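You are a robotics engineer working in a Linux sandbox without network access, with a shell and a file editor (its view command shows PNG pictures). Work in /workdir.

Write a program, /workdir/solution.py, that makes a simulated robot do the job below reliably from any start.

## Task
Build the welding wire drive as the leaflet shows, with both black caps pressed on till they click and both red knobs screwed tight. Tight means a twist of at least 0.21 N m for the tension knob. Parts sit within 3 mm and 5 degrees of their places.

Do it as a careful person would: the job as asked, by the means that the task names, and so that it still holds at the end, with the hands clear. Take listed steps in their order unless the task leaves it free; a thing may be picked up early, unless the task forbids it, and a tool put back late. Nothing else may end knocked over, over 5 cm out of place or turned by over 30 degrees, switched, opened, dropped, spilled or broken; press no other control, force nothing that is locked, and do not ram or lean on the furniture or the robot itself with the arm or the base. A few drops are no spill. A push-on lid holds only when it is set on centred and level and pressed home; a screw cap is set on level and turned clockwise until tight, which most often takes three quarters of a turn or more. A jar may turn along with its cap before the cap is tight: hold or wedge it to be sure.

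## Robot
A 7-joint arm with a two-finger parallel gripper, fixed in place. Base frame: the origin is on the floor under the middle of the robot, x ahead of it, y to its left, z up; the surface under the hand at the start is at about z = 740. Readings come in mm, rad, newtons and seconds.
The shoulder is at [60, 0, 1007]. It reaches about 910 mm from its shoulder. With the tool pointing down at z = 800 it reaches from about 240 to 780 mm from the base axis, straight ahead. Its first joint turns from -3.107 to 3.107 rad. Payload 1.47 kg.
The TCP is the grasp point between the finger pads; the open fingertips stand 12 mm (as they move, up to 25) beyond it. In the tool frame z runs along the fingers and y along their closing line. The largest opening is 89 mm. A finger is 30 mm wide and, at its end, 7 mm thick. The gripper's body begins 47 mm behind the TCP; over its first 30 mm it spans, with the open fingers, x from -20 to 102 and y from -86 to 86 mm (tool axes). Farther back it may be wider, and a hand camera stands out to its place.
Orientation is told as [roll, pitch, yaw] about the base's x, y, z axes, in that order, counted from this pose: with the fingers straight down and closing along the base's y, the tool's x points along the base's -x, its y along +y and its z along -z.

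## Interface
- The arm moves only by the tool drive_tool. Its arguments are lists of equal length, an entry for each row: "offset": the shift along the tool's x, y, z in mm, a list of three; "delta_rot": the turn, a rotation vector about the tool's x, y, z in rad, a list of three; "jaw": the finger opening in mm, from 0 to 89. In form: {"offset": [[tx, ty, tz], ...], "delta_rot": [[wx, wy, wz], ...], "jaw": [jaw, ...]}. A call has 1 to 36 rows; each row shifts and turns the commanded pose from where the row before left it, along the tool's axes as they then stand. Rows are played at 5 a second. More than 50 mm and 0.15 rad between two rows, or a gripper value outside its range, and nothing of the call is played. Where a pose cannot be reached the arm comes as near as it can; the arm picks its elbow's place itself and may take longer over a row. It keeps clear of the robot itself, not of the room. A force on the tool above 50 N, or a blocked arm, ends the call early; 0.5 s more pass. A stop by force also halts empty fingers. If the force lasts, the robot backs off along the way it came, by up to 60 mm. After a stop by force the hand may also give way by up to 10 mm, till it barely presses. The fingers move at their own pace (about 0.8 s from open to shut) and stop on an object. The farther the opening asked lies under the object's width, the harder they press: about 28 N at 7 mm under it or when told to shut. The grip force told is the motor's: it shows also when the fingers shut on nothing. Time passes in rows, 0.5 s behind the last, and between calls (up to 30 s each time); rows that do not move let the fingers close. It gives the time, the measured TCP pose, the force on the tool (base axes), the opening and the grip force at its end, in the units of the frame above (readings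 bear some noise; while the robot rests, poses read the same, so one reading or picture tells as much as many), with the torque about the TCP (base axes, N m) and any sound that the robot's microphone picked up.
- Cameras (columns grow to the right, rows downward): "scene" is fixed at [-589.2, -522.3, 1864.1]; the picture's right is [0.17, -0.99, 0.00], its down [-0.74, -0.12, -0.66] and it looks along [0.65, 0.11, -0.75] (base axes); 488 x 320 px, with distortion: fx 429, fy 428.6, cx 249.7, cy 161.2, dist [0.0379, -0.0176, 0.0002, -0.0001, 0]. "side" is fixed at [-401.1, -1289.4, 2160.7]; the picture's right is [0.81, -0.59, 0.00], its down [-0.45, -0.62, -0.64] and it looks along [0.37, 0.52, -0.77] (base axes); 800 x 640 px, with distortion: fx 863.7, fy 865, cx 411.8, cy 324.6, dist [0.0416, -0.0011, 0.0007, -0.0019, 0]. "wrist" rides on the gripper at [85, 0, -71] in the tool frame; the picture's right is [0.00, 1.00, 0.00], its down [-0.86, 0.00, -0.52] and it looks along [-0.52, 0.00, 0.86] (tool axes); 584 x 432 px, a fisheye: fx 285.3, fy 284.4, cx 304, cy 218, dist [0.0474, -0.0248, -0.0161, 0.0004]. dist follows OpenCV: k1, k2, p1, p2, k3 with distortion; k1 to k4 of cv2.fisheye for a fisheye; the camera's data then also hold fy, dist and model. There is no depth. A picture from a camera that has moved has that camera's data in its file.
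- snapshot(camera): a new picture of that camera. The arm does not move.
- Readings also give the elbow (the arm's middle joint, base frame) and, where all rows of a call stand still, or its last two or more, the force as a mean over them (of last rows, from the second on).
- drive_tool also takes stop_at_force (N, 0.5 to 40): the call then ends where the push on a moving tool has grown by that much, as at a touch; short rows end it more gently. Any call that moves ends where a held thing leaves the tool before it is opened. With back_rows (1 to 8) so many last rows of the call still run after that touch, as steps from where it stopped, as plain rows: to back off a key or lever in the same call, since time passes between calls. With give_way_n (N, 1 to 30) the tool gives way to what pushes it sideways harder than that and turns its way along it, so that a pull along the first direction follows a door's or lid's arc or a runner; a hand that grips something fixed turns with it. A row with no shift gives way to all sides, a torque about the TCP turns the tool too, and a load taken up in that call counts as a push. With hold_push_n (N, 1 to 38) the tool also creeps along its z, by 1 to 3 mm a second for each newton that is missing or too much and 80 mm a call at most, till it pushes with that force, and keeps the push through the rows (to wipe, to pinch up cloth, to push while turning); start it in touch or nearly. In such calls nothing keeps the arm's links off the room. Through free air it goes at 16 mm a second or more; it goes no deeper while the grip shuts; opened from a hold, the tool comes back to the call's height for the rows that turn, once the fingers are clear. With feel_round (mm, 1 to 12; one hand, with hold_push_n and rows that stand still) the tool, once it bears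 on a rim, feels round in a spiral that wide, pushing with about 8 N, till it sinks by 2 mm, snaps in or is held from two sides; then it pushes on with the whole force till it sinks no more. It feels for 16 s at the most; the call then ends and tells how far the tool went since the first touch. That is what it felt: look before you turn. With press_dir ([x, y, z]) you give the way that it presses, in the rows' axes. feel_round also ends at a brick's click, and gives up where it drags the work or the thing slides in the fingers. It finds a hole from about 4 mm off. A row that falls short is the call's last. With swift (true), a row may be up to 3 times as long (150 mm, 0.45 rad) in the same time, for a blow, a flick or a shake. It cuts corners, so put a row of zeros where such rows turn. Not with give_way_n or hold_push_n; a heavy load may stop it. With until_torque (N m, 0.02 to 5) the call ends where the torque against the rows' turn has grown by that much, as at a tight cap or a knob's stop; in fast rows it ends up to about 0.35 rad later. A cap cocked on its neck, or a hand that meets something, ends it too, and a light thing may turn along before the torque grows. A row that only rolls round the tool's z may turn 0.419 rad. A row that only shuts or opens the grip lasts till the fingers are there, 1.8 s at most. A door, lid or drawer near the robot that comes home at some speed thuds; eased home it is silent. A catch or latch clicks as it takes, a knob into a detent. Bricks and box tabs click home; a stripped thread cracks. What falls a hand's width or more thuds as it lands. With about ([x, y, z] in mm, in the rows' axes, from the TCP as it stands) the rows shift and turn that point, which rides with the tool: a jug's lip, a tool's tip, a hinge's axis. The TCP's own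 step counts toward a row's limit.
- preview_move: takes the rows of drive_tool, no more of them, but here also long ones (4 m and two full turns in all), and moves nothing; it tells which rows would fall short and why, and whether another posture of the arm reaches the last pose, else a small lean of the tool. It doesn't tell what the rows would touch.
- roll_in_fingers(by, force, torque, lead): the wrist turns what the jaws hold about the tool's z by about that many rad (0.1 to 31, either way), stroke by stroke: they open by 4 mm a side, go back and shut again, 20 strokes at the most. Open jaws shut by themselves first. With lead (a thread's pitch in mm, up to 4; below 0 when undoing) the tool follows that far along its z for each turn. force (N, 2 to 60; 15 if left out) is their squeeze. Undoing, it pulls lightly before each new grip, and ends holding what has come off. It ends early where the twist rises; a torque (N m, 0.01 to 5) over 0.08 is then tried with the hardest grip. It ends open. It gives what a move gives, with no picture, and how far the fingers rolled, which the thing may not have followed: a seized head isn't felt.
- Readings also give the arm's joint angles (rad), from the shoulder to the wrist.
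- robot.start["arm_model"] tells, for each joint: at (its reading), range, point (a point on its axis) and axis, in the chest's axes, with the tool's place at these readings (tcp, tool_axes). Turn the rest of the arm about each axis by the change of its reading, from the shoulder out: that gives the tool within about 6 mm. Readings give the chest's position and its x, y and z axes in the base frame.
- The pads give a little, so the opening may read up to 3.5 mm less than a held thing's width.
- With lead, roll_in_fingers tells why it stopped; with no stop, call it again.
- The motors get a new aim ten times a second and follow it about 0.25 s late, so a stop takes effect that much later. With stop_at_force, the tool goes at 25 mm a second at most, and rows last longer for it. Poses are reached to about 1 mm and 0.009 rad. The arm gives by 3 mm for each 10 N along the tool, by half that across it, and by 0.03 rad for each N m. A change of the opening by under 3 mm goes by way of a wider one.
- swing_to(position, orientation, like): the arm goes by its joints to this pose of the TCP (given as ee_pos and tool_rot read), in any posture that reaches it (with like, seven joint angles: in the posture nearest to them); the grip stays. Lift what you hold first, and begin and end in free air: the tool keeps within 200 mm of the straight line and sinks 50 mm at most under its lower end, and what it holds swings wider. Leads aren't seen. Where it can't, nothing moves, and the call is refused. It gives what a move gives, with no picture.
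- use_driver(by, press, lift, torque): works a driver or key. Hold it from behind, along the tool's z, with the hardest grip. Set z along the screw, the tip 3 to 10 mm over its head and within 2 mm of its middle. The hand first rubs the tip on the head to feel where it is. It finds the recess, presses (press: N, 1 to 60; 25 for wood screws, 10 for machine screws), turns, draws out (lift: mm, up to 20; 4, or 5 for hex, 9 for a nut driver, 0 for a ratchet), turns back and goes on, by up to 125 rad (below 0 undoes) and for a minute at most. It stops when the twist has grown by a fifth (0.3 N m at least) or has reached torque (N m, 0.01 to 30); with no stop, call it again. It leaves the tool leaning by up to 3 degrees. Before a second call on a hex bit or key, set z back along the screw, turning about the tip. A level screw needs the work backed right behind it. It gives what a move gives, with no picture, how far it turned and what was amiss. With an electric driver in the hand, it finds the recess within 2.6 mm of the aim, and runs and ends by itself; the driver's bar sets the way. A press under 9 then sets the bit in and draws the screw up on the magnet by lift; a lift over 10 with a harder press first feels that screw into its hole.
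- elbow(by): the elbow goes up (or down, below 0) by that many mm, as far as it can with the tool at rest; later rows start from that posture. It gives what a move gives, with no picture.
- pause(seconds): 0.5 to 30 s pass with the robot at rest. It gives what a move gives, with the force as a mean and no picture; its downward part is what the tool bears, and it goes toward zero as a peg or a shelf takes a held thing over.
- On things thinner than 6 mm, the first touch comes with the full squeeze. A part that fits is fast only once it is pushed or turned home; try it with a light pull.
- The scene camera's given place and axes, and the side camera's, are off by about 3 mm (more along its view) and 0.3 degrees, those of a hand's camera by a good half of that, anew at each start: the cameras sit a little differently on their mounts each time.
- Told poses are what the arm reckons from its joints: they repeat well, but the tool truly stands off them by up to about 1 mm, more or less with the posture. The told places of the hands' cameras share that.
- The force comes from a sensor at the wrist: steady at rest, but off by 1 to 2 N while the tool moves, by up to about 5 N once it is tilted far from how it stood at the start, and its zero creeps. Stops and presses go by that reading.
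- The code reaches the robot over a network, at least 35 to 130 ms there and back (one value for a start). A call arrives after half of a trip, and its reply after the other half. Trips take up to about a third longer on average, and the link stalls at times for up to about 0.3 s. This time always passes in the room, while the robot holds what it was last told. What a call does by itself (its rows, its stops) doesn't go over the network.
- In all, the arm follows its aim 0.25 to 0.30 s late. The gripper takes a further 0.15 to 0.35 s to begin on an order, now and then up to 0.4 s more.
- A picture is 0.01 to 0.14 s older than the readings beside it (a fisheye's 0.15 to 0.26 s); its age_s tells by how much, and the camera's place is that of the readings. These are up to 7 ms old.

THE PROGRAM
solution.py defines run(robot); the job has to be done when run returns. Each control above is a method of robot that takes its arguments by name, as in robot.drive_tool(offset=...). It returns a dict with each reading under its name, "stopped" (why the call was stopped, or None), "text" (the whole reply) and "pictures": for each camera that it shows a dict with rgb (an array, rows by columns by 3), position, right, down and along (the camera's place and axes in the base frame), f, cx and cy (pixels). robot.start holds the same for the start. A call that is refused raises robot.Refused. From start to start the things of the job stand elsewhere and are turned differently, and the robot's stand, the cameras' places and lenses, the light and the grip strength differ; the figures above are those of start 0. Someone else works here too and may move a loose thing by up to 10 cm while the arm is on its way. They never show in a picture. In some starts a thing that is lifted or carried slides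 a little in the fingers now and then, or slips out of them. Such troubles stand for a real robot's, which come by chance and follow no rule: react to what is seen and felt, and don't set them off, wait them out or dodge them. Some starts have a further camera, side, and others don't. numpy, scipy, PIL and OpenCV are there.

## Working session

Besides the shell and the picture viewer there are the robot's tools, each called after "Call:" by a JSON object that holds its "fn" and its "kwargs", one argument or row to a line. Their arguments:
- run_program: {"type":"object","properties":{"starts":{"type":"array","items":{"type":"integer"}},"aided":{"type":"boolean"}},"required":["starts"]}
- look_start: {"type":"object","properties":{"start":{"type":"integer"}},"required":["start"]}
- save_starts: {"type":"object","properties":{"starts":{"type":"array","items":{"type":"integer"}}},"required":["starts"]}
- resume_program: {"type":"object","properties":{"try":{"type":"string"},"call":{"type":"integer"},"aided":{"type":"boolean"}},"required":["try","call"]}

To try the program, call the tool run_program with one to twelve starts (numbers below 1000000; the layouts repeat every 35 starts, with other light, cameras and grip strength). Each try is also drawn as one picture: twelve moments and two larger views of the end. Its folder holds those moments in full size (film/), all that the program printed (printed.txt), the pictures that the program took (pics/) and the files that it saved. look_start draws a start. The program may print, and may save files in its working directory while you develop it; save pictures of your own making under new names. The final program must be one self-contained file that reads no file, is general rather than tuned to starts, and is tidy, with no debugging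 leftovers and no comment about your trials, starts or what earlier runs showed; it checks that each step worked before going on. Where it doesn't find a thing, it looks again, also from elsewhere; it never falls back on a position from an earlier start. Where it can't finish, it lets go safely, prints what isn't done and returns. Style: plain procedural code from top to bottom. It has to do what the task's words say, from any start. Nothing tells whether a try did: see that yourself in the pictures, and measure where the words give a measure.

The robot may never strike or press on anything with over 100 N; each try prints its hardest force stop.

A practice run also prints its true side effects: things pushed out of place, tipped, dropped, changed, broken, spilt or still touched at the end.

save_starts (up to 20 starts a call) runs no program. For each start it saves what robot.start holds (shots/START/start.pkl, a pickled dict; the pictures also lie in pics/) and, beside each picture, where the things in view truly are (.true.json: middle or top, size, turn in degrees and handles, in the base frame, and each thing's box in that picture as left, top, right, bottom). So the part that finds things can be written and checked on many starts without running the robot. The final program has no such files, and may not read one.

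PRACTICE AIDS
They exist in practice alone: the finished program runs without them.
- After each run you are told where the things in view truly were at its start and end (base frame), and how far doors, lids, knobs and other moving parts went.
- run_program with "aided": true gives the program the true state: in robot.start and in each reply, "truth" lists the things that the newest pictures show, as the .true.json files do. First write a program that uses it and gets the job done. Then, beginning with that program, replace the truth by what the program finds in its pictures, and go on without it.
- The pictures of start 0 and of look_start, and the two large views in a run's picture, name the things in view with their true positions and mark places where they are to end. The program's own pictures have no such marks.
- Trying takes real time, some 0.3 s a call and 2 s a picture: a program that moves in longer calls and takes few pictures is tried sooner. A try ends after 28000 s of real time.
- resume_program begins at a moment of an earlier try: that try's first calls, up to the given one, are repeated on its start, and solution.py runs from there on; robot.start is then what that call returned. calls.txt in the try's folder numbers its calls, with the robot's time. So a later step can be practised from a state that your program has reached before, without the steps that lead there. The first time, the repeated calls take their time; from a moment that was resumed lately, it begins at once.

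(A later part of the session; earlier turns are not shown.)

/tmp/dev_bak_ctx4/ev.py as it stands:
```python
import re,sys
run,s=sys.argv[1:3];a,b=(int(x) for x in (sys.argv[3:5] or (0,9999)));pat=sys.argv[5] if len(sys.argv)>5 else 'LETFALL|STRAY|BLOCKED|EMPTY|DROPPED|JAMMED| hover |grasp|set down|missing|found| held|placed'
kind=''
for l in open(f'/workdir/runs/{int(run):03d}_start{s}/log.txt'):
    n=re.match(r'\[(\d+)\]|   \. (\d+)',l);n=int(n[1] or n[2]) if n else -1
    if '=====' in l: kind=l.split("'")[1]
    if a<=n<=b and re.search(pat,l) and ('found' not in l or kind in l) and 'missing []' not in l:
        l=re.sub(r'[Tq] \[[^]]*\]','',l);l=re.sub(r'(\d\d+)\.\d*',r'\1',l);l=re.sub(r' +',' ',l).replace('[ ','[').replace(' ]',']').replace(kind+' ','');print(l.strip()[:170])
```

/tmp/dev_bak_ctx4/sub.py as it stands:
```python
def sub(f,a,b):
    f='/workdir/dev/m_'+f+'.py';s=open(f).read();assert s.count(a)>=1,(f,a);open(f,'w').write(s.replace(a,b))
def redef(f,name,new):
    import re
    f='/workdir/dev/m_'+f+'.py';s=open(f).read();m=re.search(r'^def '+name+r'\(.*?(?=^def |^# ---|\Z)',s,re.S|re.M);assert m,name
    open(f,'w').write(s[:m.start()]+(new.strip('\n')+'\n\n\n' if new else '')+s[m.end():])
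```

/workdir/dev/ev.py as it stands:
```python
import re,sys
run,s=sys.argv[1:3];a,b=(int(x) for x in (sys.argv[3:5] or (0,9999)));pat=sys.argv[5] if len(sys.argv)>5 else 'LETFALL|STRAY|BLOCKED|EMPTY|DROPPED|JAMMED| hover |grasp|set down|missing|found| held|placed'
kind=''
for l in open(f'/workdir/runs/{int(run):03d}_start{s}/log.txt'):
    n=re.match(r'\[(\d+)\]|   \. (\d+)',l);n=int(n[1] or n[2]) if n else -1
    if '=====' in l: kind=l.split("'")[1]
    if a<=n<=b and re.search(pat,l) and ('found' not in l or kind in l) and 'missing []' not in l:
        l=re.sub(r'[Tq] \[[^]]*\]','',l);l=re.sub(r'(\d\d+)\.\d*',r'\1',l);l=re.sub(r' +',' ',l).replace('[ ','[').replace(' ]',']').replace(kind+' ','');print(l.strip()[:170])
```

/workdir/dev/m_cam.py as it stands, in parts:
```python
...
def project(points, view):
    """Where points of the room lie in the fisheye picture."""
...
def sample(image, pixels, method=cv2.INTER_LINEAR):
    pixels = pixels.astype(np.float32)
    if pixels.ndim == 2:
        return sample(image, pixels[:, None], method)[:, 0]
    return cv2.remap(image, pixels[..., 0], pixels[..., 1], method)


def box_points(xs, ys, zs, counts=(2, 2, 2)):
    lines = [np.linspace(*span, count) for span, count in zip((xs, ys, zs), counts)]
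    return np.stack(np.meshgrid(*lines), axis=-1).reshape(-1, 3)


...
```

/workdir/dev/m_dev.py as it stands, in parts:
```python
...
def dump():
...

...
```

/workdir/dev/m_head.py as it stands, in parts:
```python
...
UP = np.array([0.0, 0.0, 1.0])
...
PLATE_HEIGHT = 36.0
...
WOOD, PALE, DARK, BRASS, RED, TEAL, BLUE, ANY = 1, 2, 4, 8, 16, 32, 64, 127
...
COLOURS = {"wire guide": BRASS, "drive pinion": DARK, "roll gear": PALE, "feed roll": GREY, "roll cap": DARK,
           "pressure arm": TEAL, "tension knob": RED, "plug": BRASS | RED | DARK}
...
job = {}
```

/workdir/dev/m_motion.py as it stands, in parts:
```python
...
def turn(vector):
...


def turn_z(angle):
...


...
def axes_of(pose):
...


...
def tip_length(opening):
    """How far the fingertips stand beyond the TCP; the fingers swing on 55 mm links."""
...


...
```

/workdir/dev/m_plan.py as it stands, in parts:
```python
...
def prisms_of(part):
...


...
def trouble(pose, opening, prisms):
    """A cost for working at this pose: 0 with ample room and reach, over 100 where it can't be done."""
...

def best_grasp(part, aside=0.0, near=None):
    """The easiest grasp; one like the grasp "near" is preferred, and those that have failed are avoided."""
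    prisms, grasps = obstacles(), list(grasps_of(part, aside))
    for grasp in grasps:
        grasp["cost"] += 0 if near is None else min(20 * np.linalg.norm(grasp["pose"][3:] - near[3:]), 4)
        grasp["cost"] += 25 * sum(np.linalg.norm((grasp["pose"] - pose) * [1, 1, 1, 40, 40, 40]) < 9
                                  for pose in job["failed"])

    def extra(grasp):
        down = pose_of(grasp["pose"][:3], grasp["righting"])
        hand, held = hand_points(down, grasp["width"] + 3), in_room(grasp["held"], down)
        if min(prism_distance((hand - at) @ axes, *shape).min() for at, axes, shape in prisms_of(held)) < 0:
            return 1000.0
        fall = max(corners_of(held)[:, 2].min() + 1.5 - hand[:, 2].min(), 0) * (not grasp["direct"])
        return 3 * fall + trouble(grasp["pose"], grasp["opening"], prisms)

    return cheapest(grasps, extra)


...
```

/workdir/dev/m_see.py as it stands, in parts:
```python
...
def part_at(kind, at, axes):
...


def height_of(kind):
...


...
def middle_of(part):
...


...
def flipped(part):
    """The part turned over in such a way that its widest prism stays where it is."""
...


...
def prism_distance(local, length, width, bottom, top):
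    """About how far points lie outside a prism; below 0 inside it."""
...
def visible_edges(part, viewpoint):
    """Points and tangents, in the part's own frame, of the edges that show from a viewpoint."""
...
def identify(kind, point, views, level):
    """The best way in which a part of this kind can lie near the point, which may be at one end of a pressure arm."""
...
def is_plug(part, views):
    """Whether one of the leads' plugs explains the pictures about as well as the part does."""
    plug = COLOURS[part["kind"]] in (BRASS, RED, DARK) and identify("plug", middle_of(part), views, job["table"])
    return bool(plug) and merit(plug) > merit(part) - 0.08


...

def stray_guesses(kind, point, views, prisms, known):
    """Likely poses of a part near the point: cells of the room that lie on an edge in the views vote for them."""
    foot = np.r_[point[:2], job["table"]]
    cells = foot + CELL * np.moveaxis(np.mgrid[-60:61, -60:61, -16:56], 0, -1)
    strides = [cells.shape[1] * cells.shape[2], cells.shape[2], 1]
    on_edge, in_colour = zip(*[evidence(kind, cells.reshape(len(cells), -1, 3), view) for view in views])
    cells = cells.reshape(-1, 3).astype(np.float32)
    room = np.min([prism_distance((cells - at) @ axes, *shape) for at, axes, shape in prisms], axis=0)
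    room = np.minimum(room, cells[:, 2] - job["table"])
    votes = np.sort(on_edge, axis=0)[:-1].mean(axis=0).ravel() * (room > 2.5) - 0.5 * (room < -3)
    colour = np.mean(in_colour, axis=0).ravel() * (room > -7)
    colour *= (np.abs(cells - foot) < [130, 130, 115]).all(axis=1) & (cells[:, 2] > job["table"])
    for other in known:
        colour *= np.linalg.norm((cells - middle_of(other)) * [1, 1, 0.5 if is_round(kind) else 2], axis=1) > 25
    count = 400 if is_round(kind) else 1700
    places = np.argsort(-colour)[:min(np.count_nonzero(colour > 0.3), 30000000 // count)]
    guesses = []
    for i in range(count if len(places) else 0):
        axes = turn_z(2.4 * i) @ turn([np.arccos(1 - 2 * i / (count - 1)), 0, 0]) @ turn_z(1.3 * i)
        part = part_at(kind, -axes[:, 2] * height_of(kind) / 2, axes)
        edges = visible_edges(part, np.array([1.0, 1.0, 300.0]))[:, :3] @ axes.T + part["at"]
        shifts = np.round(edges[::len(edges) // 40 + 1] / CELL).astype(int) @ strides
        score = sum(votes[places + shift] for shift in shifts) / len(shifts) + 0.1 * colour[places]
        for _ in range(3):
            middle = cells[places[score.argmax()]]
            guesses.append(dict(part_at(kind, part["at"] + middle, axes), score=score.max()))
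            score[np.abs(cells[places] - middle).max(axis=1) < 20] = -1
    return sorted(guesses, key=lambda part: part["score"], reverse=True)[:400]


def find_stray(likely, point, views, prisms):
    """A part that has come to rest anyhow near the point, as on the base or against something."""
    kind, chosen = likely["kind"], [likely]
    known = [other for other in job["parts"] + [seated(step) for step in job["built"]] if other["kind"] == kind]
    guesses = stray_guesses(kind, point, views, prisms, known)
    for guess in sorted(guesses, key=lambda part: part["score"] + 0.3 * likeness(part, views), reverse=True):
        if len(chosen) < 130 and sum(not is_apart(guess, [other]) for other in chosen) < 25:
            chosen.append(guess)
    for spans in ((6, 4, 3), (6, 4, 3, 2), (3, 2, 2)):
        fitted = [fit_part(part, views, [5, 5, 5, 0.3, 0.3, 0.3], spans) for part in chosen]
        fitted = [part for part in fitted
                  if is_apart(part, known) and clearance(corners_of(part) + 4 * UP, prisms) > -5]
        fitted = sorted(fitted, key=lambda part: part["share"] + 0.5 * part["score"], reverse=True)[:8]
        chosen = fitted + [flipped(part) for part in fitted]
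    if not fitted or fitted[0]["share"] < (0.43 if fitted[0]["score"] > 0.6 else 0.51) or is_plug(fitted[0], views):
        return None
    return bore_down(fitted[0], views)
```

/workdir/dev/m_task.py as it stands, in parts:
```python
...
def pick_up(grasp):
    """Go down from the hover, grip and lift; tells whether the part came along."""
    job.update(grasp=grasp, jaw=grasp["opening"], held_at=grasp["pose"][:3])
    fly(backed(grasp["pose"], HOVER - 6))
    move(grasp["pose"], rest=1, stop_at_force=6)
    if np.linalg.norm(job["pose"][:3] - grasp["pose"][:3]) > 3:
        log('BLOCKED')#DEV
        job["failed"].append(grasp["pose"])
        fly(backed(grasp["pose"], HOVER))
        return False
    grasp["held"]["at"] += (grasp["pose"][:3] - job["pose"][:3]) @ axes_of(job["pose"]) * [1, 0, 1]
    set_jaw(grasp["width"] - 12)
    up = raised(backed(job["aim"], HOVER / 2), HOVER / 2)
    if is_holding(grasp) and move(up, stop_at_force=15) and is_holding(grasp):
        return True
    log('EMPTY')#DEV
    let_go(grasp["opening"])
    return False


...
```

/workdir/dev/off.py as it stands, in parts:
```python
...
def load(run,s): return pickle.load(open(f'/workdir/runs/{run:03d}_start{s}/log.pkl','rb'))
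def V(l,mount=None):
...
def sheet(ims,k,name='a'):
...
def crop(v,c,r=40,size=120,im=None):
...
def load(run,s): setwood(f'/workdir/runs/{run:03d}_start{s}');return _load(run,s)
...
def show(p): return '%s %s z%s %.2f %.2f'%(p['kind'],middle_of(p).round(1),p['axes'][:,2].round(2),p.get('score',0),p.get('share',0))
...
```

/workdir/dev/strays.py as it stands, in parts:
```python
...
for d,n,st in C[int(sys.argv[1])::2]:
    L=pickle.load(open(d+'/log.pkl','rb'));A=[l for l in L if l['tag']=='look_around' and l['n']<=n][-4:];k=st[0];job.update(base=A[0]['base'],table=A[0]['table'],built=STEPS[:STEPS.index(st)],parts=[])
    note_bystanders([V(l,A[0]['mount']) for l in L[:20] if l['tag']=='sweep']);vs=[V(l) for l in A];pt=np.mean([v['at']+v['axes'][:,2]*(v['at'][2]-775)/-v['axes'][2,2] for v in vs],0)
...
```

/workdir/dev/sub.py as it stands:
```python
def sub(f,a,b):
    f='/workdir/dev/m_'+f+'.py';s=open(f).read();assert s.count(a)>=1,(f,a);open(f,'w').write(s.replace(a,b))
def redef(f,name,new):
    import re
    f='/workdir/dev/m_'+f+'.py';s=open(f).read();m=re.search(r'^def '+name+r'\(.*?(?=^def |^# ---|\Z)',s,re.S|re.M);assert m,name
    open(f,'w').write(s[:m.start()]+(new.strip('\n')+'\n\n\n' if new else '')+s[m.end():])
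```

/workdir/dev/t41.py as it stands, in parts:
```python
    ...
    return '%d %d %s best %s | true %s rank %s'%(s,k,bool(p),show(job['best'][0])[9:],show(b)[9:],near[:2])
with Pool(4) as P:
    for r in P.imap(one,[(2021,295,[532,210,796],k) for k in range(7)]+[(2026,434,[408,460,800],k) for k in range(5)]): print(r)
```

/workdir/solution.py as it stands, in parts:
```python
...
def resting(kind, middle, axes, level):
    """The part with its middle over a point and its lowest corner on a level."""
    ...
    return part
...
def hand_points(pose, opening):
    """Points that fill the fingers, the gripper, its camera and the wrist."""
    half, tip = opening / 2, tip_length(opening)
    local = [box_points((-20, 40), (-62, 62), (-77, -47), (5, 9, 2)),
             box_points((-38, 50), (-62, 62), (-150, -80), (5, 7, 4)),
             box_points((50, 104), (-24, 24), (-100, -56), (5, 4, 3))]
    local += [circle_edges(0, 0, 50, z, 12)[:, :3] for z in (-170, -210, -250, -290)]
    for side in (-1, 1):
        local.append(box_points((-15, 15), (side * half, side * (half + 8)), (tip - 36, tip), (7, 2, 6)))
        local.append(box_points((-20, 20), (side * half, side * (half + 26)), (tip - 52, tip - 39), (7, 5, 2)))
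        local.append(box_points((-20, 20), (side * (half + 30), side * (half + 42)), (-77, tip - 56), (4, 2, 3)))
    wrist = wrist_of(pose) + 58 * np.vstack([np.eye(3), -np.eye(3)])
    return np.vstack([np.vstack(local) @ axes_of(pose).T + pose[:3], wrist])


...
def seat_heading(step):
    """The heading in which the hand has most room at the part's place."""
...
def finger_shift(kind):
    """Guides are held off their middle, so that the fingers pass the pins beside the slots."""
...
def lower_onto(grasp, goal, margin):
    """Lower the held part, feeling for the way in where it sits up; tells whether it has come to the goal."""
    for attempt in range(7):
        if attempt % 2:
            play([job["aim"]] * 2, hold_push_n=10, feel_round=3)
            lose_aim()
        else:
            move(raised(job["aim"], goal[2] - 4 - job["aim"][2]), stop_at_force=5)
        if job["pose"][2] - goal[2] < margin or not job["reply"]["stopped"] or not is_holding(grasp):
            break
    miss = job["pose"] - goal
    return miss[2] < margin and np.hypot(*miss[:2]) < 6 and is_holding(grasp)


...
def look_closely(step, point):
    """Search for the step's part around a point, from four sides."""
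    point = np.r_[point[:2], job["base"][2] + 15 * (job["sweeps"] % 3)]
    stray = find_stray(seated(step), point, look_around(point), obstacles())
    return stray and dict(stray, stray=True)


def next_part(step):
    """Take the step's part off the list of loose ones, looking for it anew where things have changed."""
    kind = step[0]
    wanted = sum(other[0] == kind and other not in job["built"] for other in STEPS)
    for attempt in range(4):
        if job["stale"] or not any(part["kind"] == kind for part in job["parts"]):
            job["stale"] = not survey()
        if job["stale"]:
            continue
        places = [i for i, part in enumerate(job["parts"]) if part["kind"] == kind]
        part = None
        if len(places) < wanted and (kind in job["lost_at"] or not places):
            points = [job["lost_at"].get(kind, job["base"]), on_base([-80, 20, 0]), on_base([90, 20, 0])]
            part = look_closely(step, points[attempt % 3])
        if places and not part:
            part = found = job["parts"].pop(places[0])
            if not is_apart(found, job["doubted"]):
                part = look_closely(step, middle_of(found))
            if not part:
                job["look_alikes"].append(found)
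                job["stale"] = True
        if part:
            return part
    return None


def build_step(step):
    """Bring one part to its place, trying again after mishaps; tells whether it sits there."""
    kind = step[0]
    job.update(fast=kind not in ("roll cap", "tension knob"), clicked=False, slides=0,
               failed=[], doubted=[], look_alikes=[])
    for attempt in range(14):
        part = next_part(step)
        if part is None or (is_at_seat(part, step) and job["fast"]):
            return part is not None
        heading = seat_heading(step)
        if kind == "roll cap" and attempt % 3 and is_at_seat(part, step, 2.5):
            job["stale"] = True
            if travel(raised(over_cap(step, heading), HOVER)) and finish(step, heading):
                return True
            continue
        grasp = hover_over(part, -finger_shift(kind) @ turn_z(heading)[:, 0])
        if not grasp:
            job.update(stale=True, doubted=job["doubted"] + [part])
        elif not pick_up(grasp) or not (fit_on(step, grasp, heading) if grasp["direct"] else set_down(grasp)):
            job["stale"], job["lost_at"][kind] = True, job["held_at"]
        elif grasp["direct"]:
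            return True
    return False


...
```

```bash
cd /workdir && python3 - <<'EOF'
exec(open('dev/sub.py').read())
sub('plan','''def best_grasp(part''','''def bite_of(grasp):
    """The area, in square mm, with which the worse of the two pads lies on the part."""
    half, tip = grasp["width"] / 2 - 1, tip_length(grasp["width"])
    pads = [box_points((-14, 14), (y, y), (tip - 25, tip - 1), (15, 1, 13)) for y in (-half, half)]
    return 4 * min(max(np.count_nonzero(prism_distance((pad - at) @ axes, *shape) < 0)
                       for at, axes, shape in prisms_of(grasp["held"])) for pad in pads)


def best_grasp(part''')
sub('plan','''        return 3 * fall + trouble(grasp["pose"], grasp["opening"], prisms)
''','''        bite = bite_of(grasp)
        return 3 * fall + 0.6 * max(50 - bite, 0) + 80 * (bite < 10) + trouble(grasp["pose"], grasp["opening"], prisms)
''')
sub('see','''    plug = COLOURS[part["kind"]] in (BRASS, RED, DARK) and identify("plug", middle_of(part), views, job["table"])
''','''    alike = COLOURS[part["kind"]] in (BRASS, RED, DARK) and middle_of(part)[2] < job["table"] + PLATE_HEIGHT
    plug = alike and identify("plug", middle_of(part), views, job["table"])
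''')
sub('see','''    for i in range(count if len(places) else 0):
        axes = turn_z(2.4 * i) @ turn([np.arccos(1 - 2 * i / (count - 1)), 0, 0]) @ turn_z(1.3 * i)
        part = part_at(kind, -axes[:, 2] * height_of(kind) / 2, axes)
        edges = visible_edges(part, np.array([1.0, 1.0, 300.0]))[:, :3] @ axes.T + part["at"]
''','''    for part in turned_every_way(kind, np.zeros(3), count if len(places) else 0):
        edges = visible_edges(part, np.array([1.0, 1.0, 300.0]))[:, :3] @ part["axes"].T + part["at"]
''')
sub('see','''dict(part_at(kind, part["at"] + middle, axes), score=score.max())''','''dict(part, at=part["at"] + middle, score=score.max())''')
sub('see','''def stray_guesses(''','''def turned_every_way(kind, middle, count):
    ways = [turn_z(2.4 * i) @ turn([np.arccos(1 - 2 * i / (count - 1)), 0, 0]) @ turn_z(1.3 * i) for i in range(count)]
    return [part_at(kind, middle - axes[:, 2] * height_of(kind) / 2, axes) for axes in ways]


def stray_guesses(''')
sub('see','''    for spans in ((6, 4, 3), (6, 4, 3, 2), (3, 2, 2)):
''','''    for spans, turns in (((6, 4, 3), 90), ((6, 4, 3, 2), 70), ((4, 3, 2, 2), 0), ((4, 3, 2, 2), 0)):
''')
sub('see','''        chosen = fitted + [flipped(part) for part in fitted]
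    if not fitted or fitted[0]''','''        if not fitted:
            return None
        chosen = fitted + [flipped(part) for part in fitted]
        chosen += turned_every_way(kind, middle_of(fitted[0]) - 3 * UP, turns)
    if fitted[0]''')
EOF
sed -i "s/src.replace('    if not fitted or','    job\[\"best\"\]=fitted\[:1\];job\[\"g\"\]=guesses\\\\n    if not fitted or')/src.replace('    if fitted[0]','    job[\"best\"]=fitted[:1]\\\\n    if fitted[0]')/" dev/t41.py && python3 - <<'EOF'
s=open('/workdir/dev/t41.py').read();a=s.index('    B=[]');b=s.index('with Pool')
open('/workdir/dev/t41.py','w').write(s[:a]+"    return '%d %d %s %s'%(s,k,bool(p),show(job['best'][0])[9:])\n"+s[b:].replace('Pool(4)','Pool(2)'))
EOF
time OMP_NUM_THREADS=1 python3 dev/t41.py
```

```text
2021 0 True [531.9 206.8 796.2] z[0.74 0.34 0.58] 0.51 0.66
2021 1 True [531.8 207.3 796.3] z[-0.77 -0.3  -0.56] 0.52 0.64
2021 2 True [531.2 206.6 796.2] z[0.77 0.37 0.52] 0.53 0.66
2021 3 True [533.4 201.8 803.8] z[-0.01 -0.54  0.84] 0.56 0.53
2021 4 True [531.8 208.  795.9] z[0.77 0.31 0.56] 0.52 0.62
2021 5 True [531.8 207.1 796.4] z[0.75 0.4  0.53] 0.52 0.75
2021 6 True [532.2 210.3 796.4] z[0.82 0.42 0.38] 0.48 0.65
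2026 0 False [402.3 458.5 806.4] z[-0.7  -0.28  0.66] 0.54 0.48
2026 1 True [409.3 459.9 799. ] z[ 0.7  -0.7  -0.16] 0.47 0.66
2026 2 True [408.8 459.6 799.6] z[-0.71  0.68  0.17] 0.50 0.65
2026 3 False [447.7 419.2 809.7] z[0.23 0.07 0.97] 0.58 0.49
2026 4 True [407.  461.3 802. ] z[-0.58  0.75  0.32] 0.52 0.51
real	0m54.664s
user	1m41.305s
sys	0m3.665s
```

```bash
cd /workdir && (OMP_NUM_THREADS=1 python3 dev/strays.py 0 > /tmp/s0.txt 2>&1 & OMP_NUM_THREADS=1 python3 dev/strays.py 1 > /tmp/s1.txt 2>&1; wait); cat /tmp/s0.txt; echo; cat /tmp/s1.txt
```

```text
Traceback (most recent call last):
  File "/workdir/dev/strays.py", line 13, in <module>
    note_bystanders([V(l,A[0]['mount']) for l in L[:20] if l['tag']=='sweep']);vs=[V(l) for l in A];pt=np.mean([v['at']+v['axes'][:,2]*(v['at'][2]-775)/-v['axes'][2,2] for v in vs],0)
                     ~^^^^^^^^^^^^^^^^^
  File "<string>", line 15, in V
  File "/workdir/dev/m_cam.py", line 16, in view_of
    view["colours"] = colour_classes(view)
                      ~~~~~~~~~~~~~~^^^^^^
  File "/workdir/dev/m_cam.py", line 82, in colour_classes
    change = tones - job["first_wood"]
                     ~~~^^^^^^^^^^^^^^
KeyError: 'first_wood'

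Traceback (most recent call last):
  File "/workdir/dev/strays.py", line 13, in <module>
    note_bystanders([V(l,A[0]['mount']) for l in L[:20] if l['tag']=='sweep']);vs=[V(l) for l in A];pt=np.mean([v['at']+v['axes'][:,2]*(v['at'][2]-775)/-v['axes'][2,2] for v in vs],0)
                     ~^^^^^^^^^^^^^^^^^
  File "<string>", line 15, in V
  File "/workdir/dev/m_cam.py", line 16, in view_of
    view["colours"] = colour_classes(view)
                      ~~~~~~~~~~~~~~^^^^^^
  File "/workdir/dev/m_cam.py", line 82, in colour_classes
    change = tones - job["first_wood"]
                     ~~~^^^^^^^^^^^^^^
KeyError: 'first_wood'
```

```bash
cd /workdir && python3 dev/ev.py 29 2024 30 420 'LETFALL|STRAY|BLOCKED|EMPTY|\] grasp' | head -14; python3 -c "
import pickle;T=pickle.load(open('dev/truth35.pkl','rb'));print(type(T),len(T));t=T[0];print(type(t),str(t)[:400])"
```

```text
[31] grasp [289 -301 785 -1.52 0. 0.] 0.3 44 True
[39] LETFALL carry [0.41 -4.35 111]
[65] STRAY [382 -441 783] up [0. 1. 0.] sc 0.90 sh 0.73 TRUE [-0.6 0.3 0.] tilt 90
[65] grasp [370 -428 805 -0.81 -0.67 -0.63] 32 38 False
[70] BLOCKED
[96] STRAY [382 -441 783] up [0. 1. 0.] sc 0.91 sh 0.76 TRUE [-0.4 0.3 -0.2] tilt 90
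[96] grasp [378 -437 804 -0.82 0. 0.] 41 38 False
[101] BLOCKED
[131] STRAY [382 -441 782] up [-0. 1. 0.] sc 0.91 sh 0.67 TRUE [-0.3 0.1 0.1] tilt 90
[131] grasp [381 -439 806 -0.82 0.18 0.17] 44 38 False
[136] BLOCKED
[163] STRAY [382 -441 783] up [-0. 1. -0.] sc 0.90 sh 0.75 TRUE [-0.9 0.1 -0.2] tilt 90
[163] grasp [389 -448 818 -0.8 0.35 0.34] 44 34 False
[169] EMPTY
<class 'dict'> 35
<class 'list'> [{'name': 'wire drive base', 'centre': [305.0, -475.0, 783.0], 'size': [275.0, 202.0, 86.0], 'yaw': 43.0, 'tilt': 0, 'foot_top_z': [740.0, 826.0], 'box': [242, 147, 333, 222]}, {'name': 'drive pinion', 'centre': [412.0, -235.0, 752.0], 'size': [43.0, 43.0, 24.0], 'yaw': 31.0, 'tilt': 0, 'foot_top_z': [740.0, 764.0], 'box': [211, 149, 224, 160]}, {'name': 'wire guide', 'centre': [493.0, -396.0, 757
```

```bash
cd /workdir && sed -i "s/^    L=pickle.load(open(d+'\/log.pkl'/    setwood(d);L=pickle.load(open(d+'\/log.pkl'/" dev/strays.py && python3 dev/ev.py 29 2024 60 345 'pick_up.*(touch|stopped)|\] grasp|EMPTY| hover ' | cut -c1-120 | head -30; python3 - <<'EOF'
exec(open('/workdir/dev/off.py').read())
L=load(29,2024);l=[l for l in L if l['n']>96 and l['tag']=='look_again'][0];b=l['base'];print(b,(np.array([382,-441,783])-b[:3])@turn_z(b[3]))
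A=[x for x in L if x['tag']=='look_around' and x['n']<=96][-4:]
sheet([crop(V(x),[382,-441,783],70 if x is not l else 110,300) for x in (A[1],A[2],l)],3)
EOF
```

```text
[65] grasp [370 -428 805 -0.81 -0.67 -0.63] 32 38 False
[68] hover [382 -440 783] up [0. 1. 0.] sc 0.91 sh 0.76 TRUE [-0.2 -0.7 0.] tilt 90
. 70 182 pick_up<build_step [363, -421, 811] F [-4.6, 3.1, 1.1] w 38 0.0 stopped in row 1: touch
[96] grasp [378 -437 804 -0.82 0. 0.] 41 38 False
[99] hover [382 -441 783] up [0. 1. 0.] sc 0.93 sh 0.68 TRUE [-0.4 0.1 -0.2] tilt 90
. 101 276 pick_up<build_step [378, -437, 827] F [-0.3, 0.6, 1.3] w 38 0.1 stopped in row 1: touch
[131] grasp [381 -439 806 -0.82 0.18 0.17] 44 38 False
[134] hover [382 -441 782] up [-0. 1. 0.] sc 0.86 sh 0.56 TRUE [-0.6 0.1 0.1] tilt 90
. 136 367 pick_up<build_step [383, -444, 823] F [0.5, -1.6, 0.4] w 37 0.1 stopped in row 1: touch
[163] grasp [389 -448 818 -0.8 0.35 0.34] 44 34 False
[166] hover [382 -440 783] up [-0. 1. -0.] sc 0.71 sh 0.56 TRUE [-0.6 -0.1 -0.2] tilt 90
[169] EMPTY
[196] grasp [375 -433 813 -0.82 -0.67 -0.63] 36 38 False
[199] hover [382 -440 782] up [0. -1. 0.] sc 0.93 sh 0.55 TRUE [-0.6 -0.6 0.1] tilt 90
. 201 549 pick_up<build_step [367, -425, 822] F [-2.1, 1.3, -0.3] w 38 0.1 stopped in row 1: touch
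[233] grasp [389 -448 817 -0.84 0.36 0.33] 44 34 False
[236] hover [382 -440 783] up [-0. -1. 0.] sc 0.72 sh 0.64 TRUE [-0.3 -0.3 -0.2] tilt 90
[239] EMPTY
[266] grasp [389 -447 817 -0.8 0.35 0.34] 46 34 False
[269] hover [382 -440 782] up [0. 1. 0.] sc 0.71 sh 0.67 TRUE [-0.4 0.3 0.1] tilt 90
[272] EMPTY
[299] grasp [389 -447 817 -0.81 0.35 0.34] 46 34 False
[302] hover [382 -440 783] up [0. 1. 0.] sc 0.72 sh 0.59 TRUE [-0.5 0.4 0.] tilt 90
[305] EMPTY
[340] grasp [389 -447 817 -0.81 0.35 0.34] 46 34 False
[343] hover [382 -440 783] up [-0. -1. 0.] sc 0.72 sh 0.69 TRUE [-0.1 0. -0.2] tilt 90
[ 387.85 -459.03  776.15    4.  ] [ -9.82 -16.22   6.85]
```

View /workdir/v/a.png

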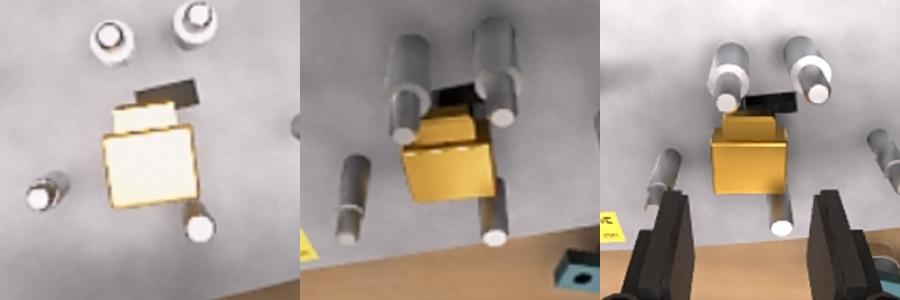

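```bash
cd /workdir && python3 - <<'EOF'
exec(open('/workdir/dev/off.py').read())
L=load(29,2024);l=[l for l in L if l['n']>96 and l['tag']=='look_again'][0];v=V(l);half,tip=l['w']/2,tip_length(l['w']);print(l['w'])
ax=axes_of(v['pose']);ims=[]
for side in (-1,1):
    Y,Z=np.meshgrid(np.arange(-6,34,.125),np.arange(-4,50,.125))
    P=np.dstack([Y*0+15,side*(half+Y),tip-Z])@ax.T+v['pose'][:3]
    im=255*(np.clip(sample(v['rgb'],project(P,v),cv2.INTER_CUBIC),0,255)/255)**.5
    for y in (0,8,16,24): im[::4,int((y+6)*8)]=(255,0,0)
    for z in (0,10,20,30,40): im[int((z+4)*8),::4]=(255,0,0)
    ims.append(im)
sheet(ims,2)
EOF
(OMP_NUM_THREADS=1 python3 dev/strays.py 0 > /tmp/s0.txt 2>&1 & OMP_NUM_THREADS=1 python3 dev/strays.py 1 > /tmp/s1.txt 2>&1; wait); cat /tmp/s0.txt; echo; cat /tmp/s1.txt
```

```text
38.4
gear 0.97 0.78;  arm 0.82 0.83; knob 0.87 0.55; gear 0.46 0.69; uide 0.86 0.75; uide none; uide none; uide none; roll 0.35 0.86 WRONG 014_start14:201 e1 tilt 145/36; uide 0.87 0.70;  arm none; gear 0.41 0.61; gear 0.41 0.66; knob MISS 014_start19:489 755.0; knob none; nion 0.69 0.56; roll 0.39 0.53 WRONG 014_start20:327 e6 tilt 85/90;  cap 0.68 0.60; knob 0.88 0.68; 
uide 0.76 0.77;  cap 0.67 0.64; gear 0.85 0.87; gear 0.99 0.92; uide none; uide none; uide none; knob 0.80 0.61;  arm 0.95 0.86;  arm 0.92 0.91; gear 0.51 0.68; gear none; gear 0.41 0.65; knob none; knob MISS 014_start19:585 755.0; roll 0.27 0.70;  arm 0.74 0.74;  arm 0.93 0.77; gear 0.65 0.75; 
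```

View /workdir/v/a.png

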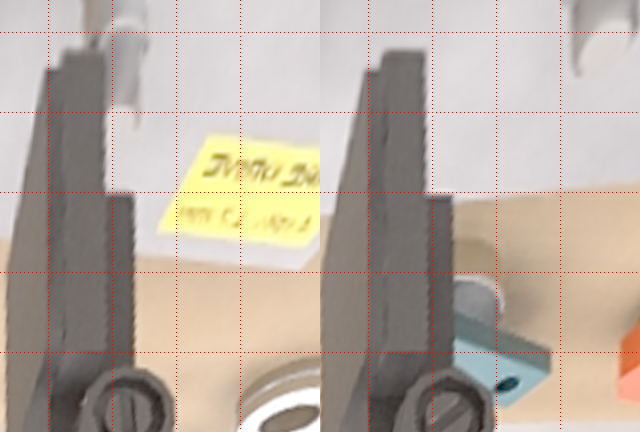

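```bash
cd /workdir && python3 - <<'EOF'
exec(open('dev/sub.py').read())
sub('plan','''        local.append(box_points((-15, 15), (side * half, side * (half + 8)), (tip - 36, tip), (7, 2, 6)))
''','''        local.append(box_points((-15, 15), (side * half, side * (half + 8)), (tip - 12, tip), (7, 2, 3)))
        local.append(box_points((-15, 15), (side * half, side * (half + 11)), (tip - 36, tip - 18), (7, 3, 3)))
''')
sub('task','''    log('EMPTY')#DEV
''','''    log('EMPTY')#DEV
    if not grasp["direct"]:
        job["failed"].append(grasp["pose"])
''')
sub('task','''    for attempt in range(4):
        if job["stale"] or''','''    for attempt in range(7):
        if job["stale"] or''')
sub('task','''15 * (job["sweeps"] % 3)]''','''10 * (job["sweeps"] % 4)]''')
sub('task','''range(14)''','''range(20)''')
EOF
cat > dev/t43.py <<'EOF'
import pickle,numpy as np,sys,importlib.util,time
def mod(f):
    sp=importlib.util.spec_from_file_location('m',f);m=importlib.util.module_from_spec(sp);sp.loader.exec_module(m);return m
T=pickle.load(open('/workdir/dev/truth35.pkl','rb'));m=mod(sys.argv[1]);R={}
for s,things in T.items():
    b=[t for t in things if t['name']=='wire drive base'][0];y=np.radians(b['yaw'])
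    parts=[m.resting(t['name'],np.array(t['centre']),m.turn_z(np.radians(t['yaw'])),740.) for t in things if t['name'] in m.GRIP_HEIGHTS]
    m.job.update(failed=[],shoulder=np.array([60,0,1007.]),jaw=89,table=740.,base=np.r_[np.array(b['centre'])-m.turn_z(y)@[12.5,26,7],y],built=[],bystanders=[],parts=parts,pose=np.array([400,0,900,0,0,0.]))
    for i,st in enumerate(m.STEPS):
        k=[j for j,p in enumerate(parts) if p['kind']==st[0]]
        if k:
            p=parts.pop(k[0]);h=m.seat_heading(st);t=time.time();g=m.best_grasp(p,-m.finger_shift(st[0])@m.turn_z(h)[:,0]);R[s,i]=(h,g['direct'],g['cost'],g['pose'],time.time()-t,y)
        m.job['built'].append(st)
pickle.dump(R,open(sys.argv[2],'wb'))
EOF
python3 dev/final.py; export OMP_NUM_THREADS=1; python3 dev/t43.py dev/final_v4.py /tmp/a.pkl & python3 dev/t43.py solution.py /tmp/b.pkl; wait; python3 - <<'EOF'
import pickle,numpy as np,collections
np.set_printoptions(precision=2,suppress=True)
A,B=[pickle.load(open(f'/tmp/{x}.pkl','rb')) for x in 'ab']
print(len(A),'direct',sum(a[1] for a in A.values()),sum(a[1] for a in B.values()),'max cost',max(a[2] for a in A.values()),max(a[2] for a in B.values()),'time',max(a[4] for a in B.values()))
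print('heading changed',collections.Counter(k[1] for k in A if abs(A[k][0]-B[k][0])>.01))
for k in A:
    if abs(A[k][2]-B[k][2])>1 or np.abs(A[k][3]-B[k][3])[[2,4,5]].max()>.05: print(k,A[k][1],round(A[k][2]),A[k][3][2:],B[k][1],round(B[k][2]),B[k][3][2:])
for i in (2,3,5,6): print(i,[sorted(collections.Counter(int(round(np.degrees(X[k][0]-X[k][5])%180/15)*15%180) for k in X if k[1]==i).items()) for X in (A,B)])
EOF
```

```text
lines 1460 unused ['run']
455 direct 416 416 max cost 16.755841266825236 16.755841266825236 time 0.5158257484436035
heading changed Counter({4: 5, 3: 2, 2: 1})
2 [[(15, 2), (45, 1), (60, 3), (75, 12), (90, 7), (105, 5), (120, 1), (150, 1), (165, 3)], [(15, 2), (60, 4), (75, 12), (90, 7), (105, 5), (120, 1), (150, 1), (165, 3)]]
3 [[(0, 1), (45, 1), (60, 6), (75, 7), (90, 5), (135, 10), (165, 5)], [(0, 1), (45, 1), (60, 6), (75, 7), (90, 7), (135, 8), (165, 5)]]
5 [[(0, 1), (15, 1), (60, 8), (75, 20), (165, 5)], [(0, 1), (15, 1), (60, 8), (75, 20), (165, 5)]]
6 [[(0, 1), (15, 7), (105, 17), (120, 6), (150, 1), (165, 3)], [(0, 1), (15, 7), (105, 17), (120, 6), (150, 1), (165, 3)]]
```

```bash
cd /workdir && python3 dev/final.py && cp solution.py dev/final_v5.py
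```

```text
lines 1460 unused ['run']
```

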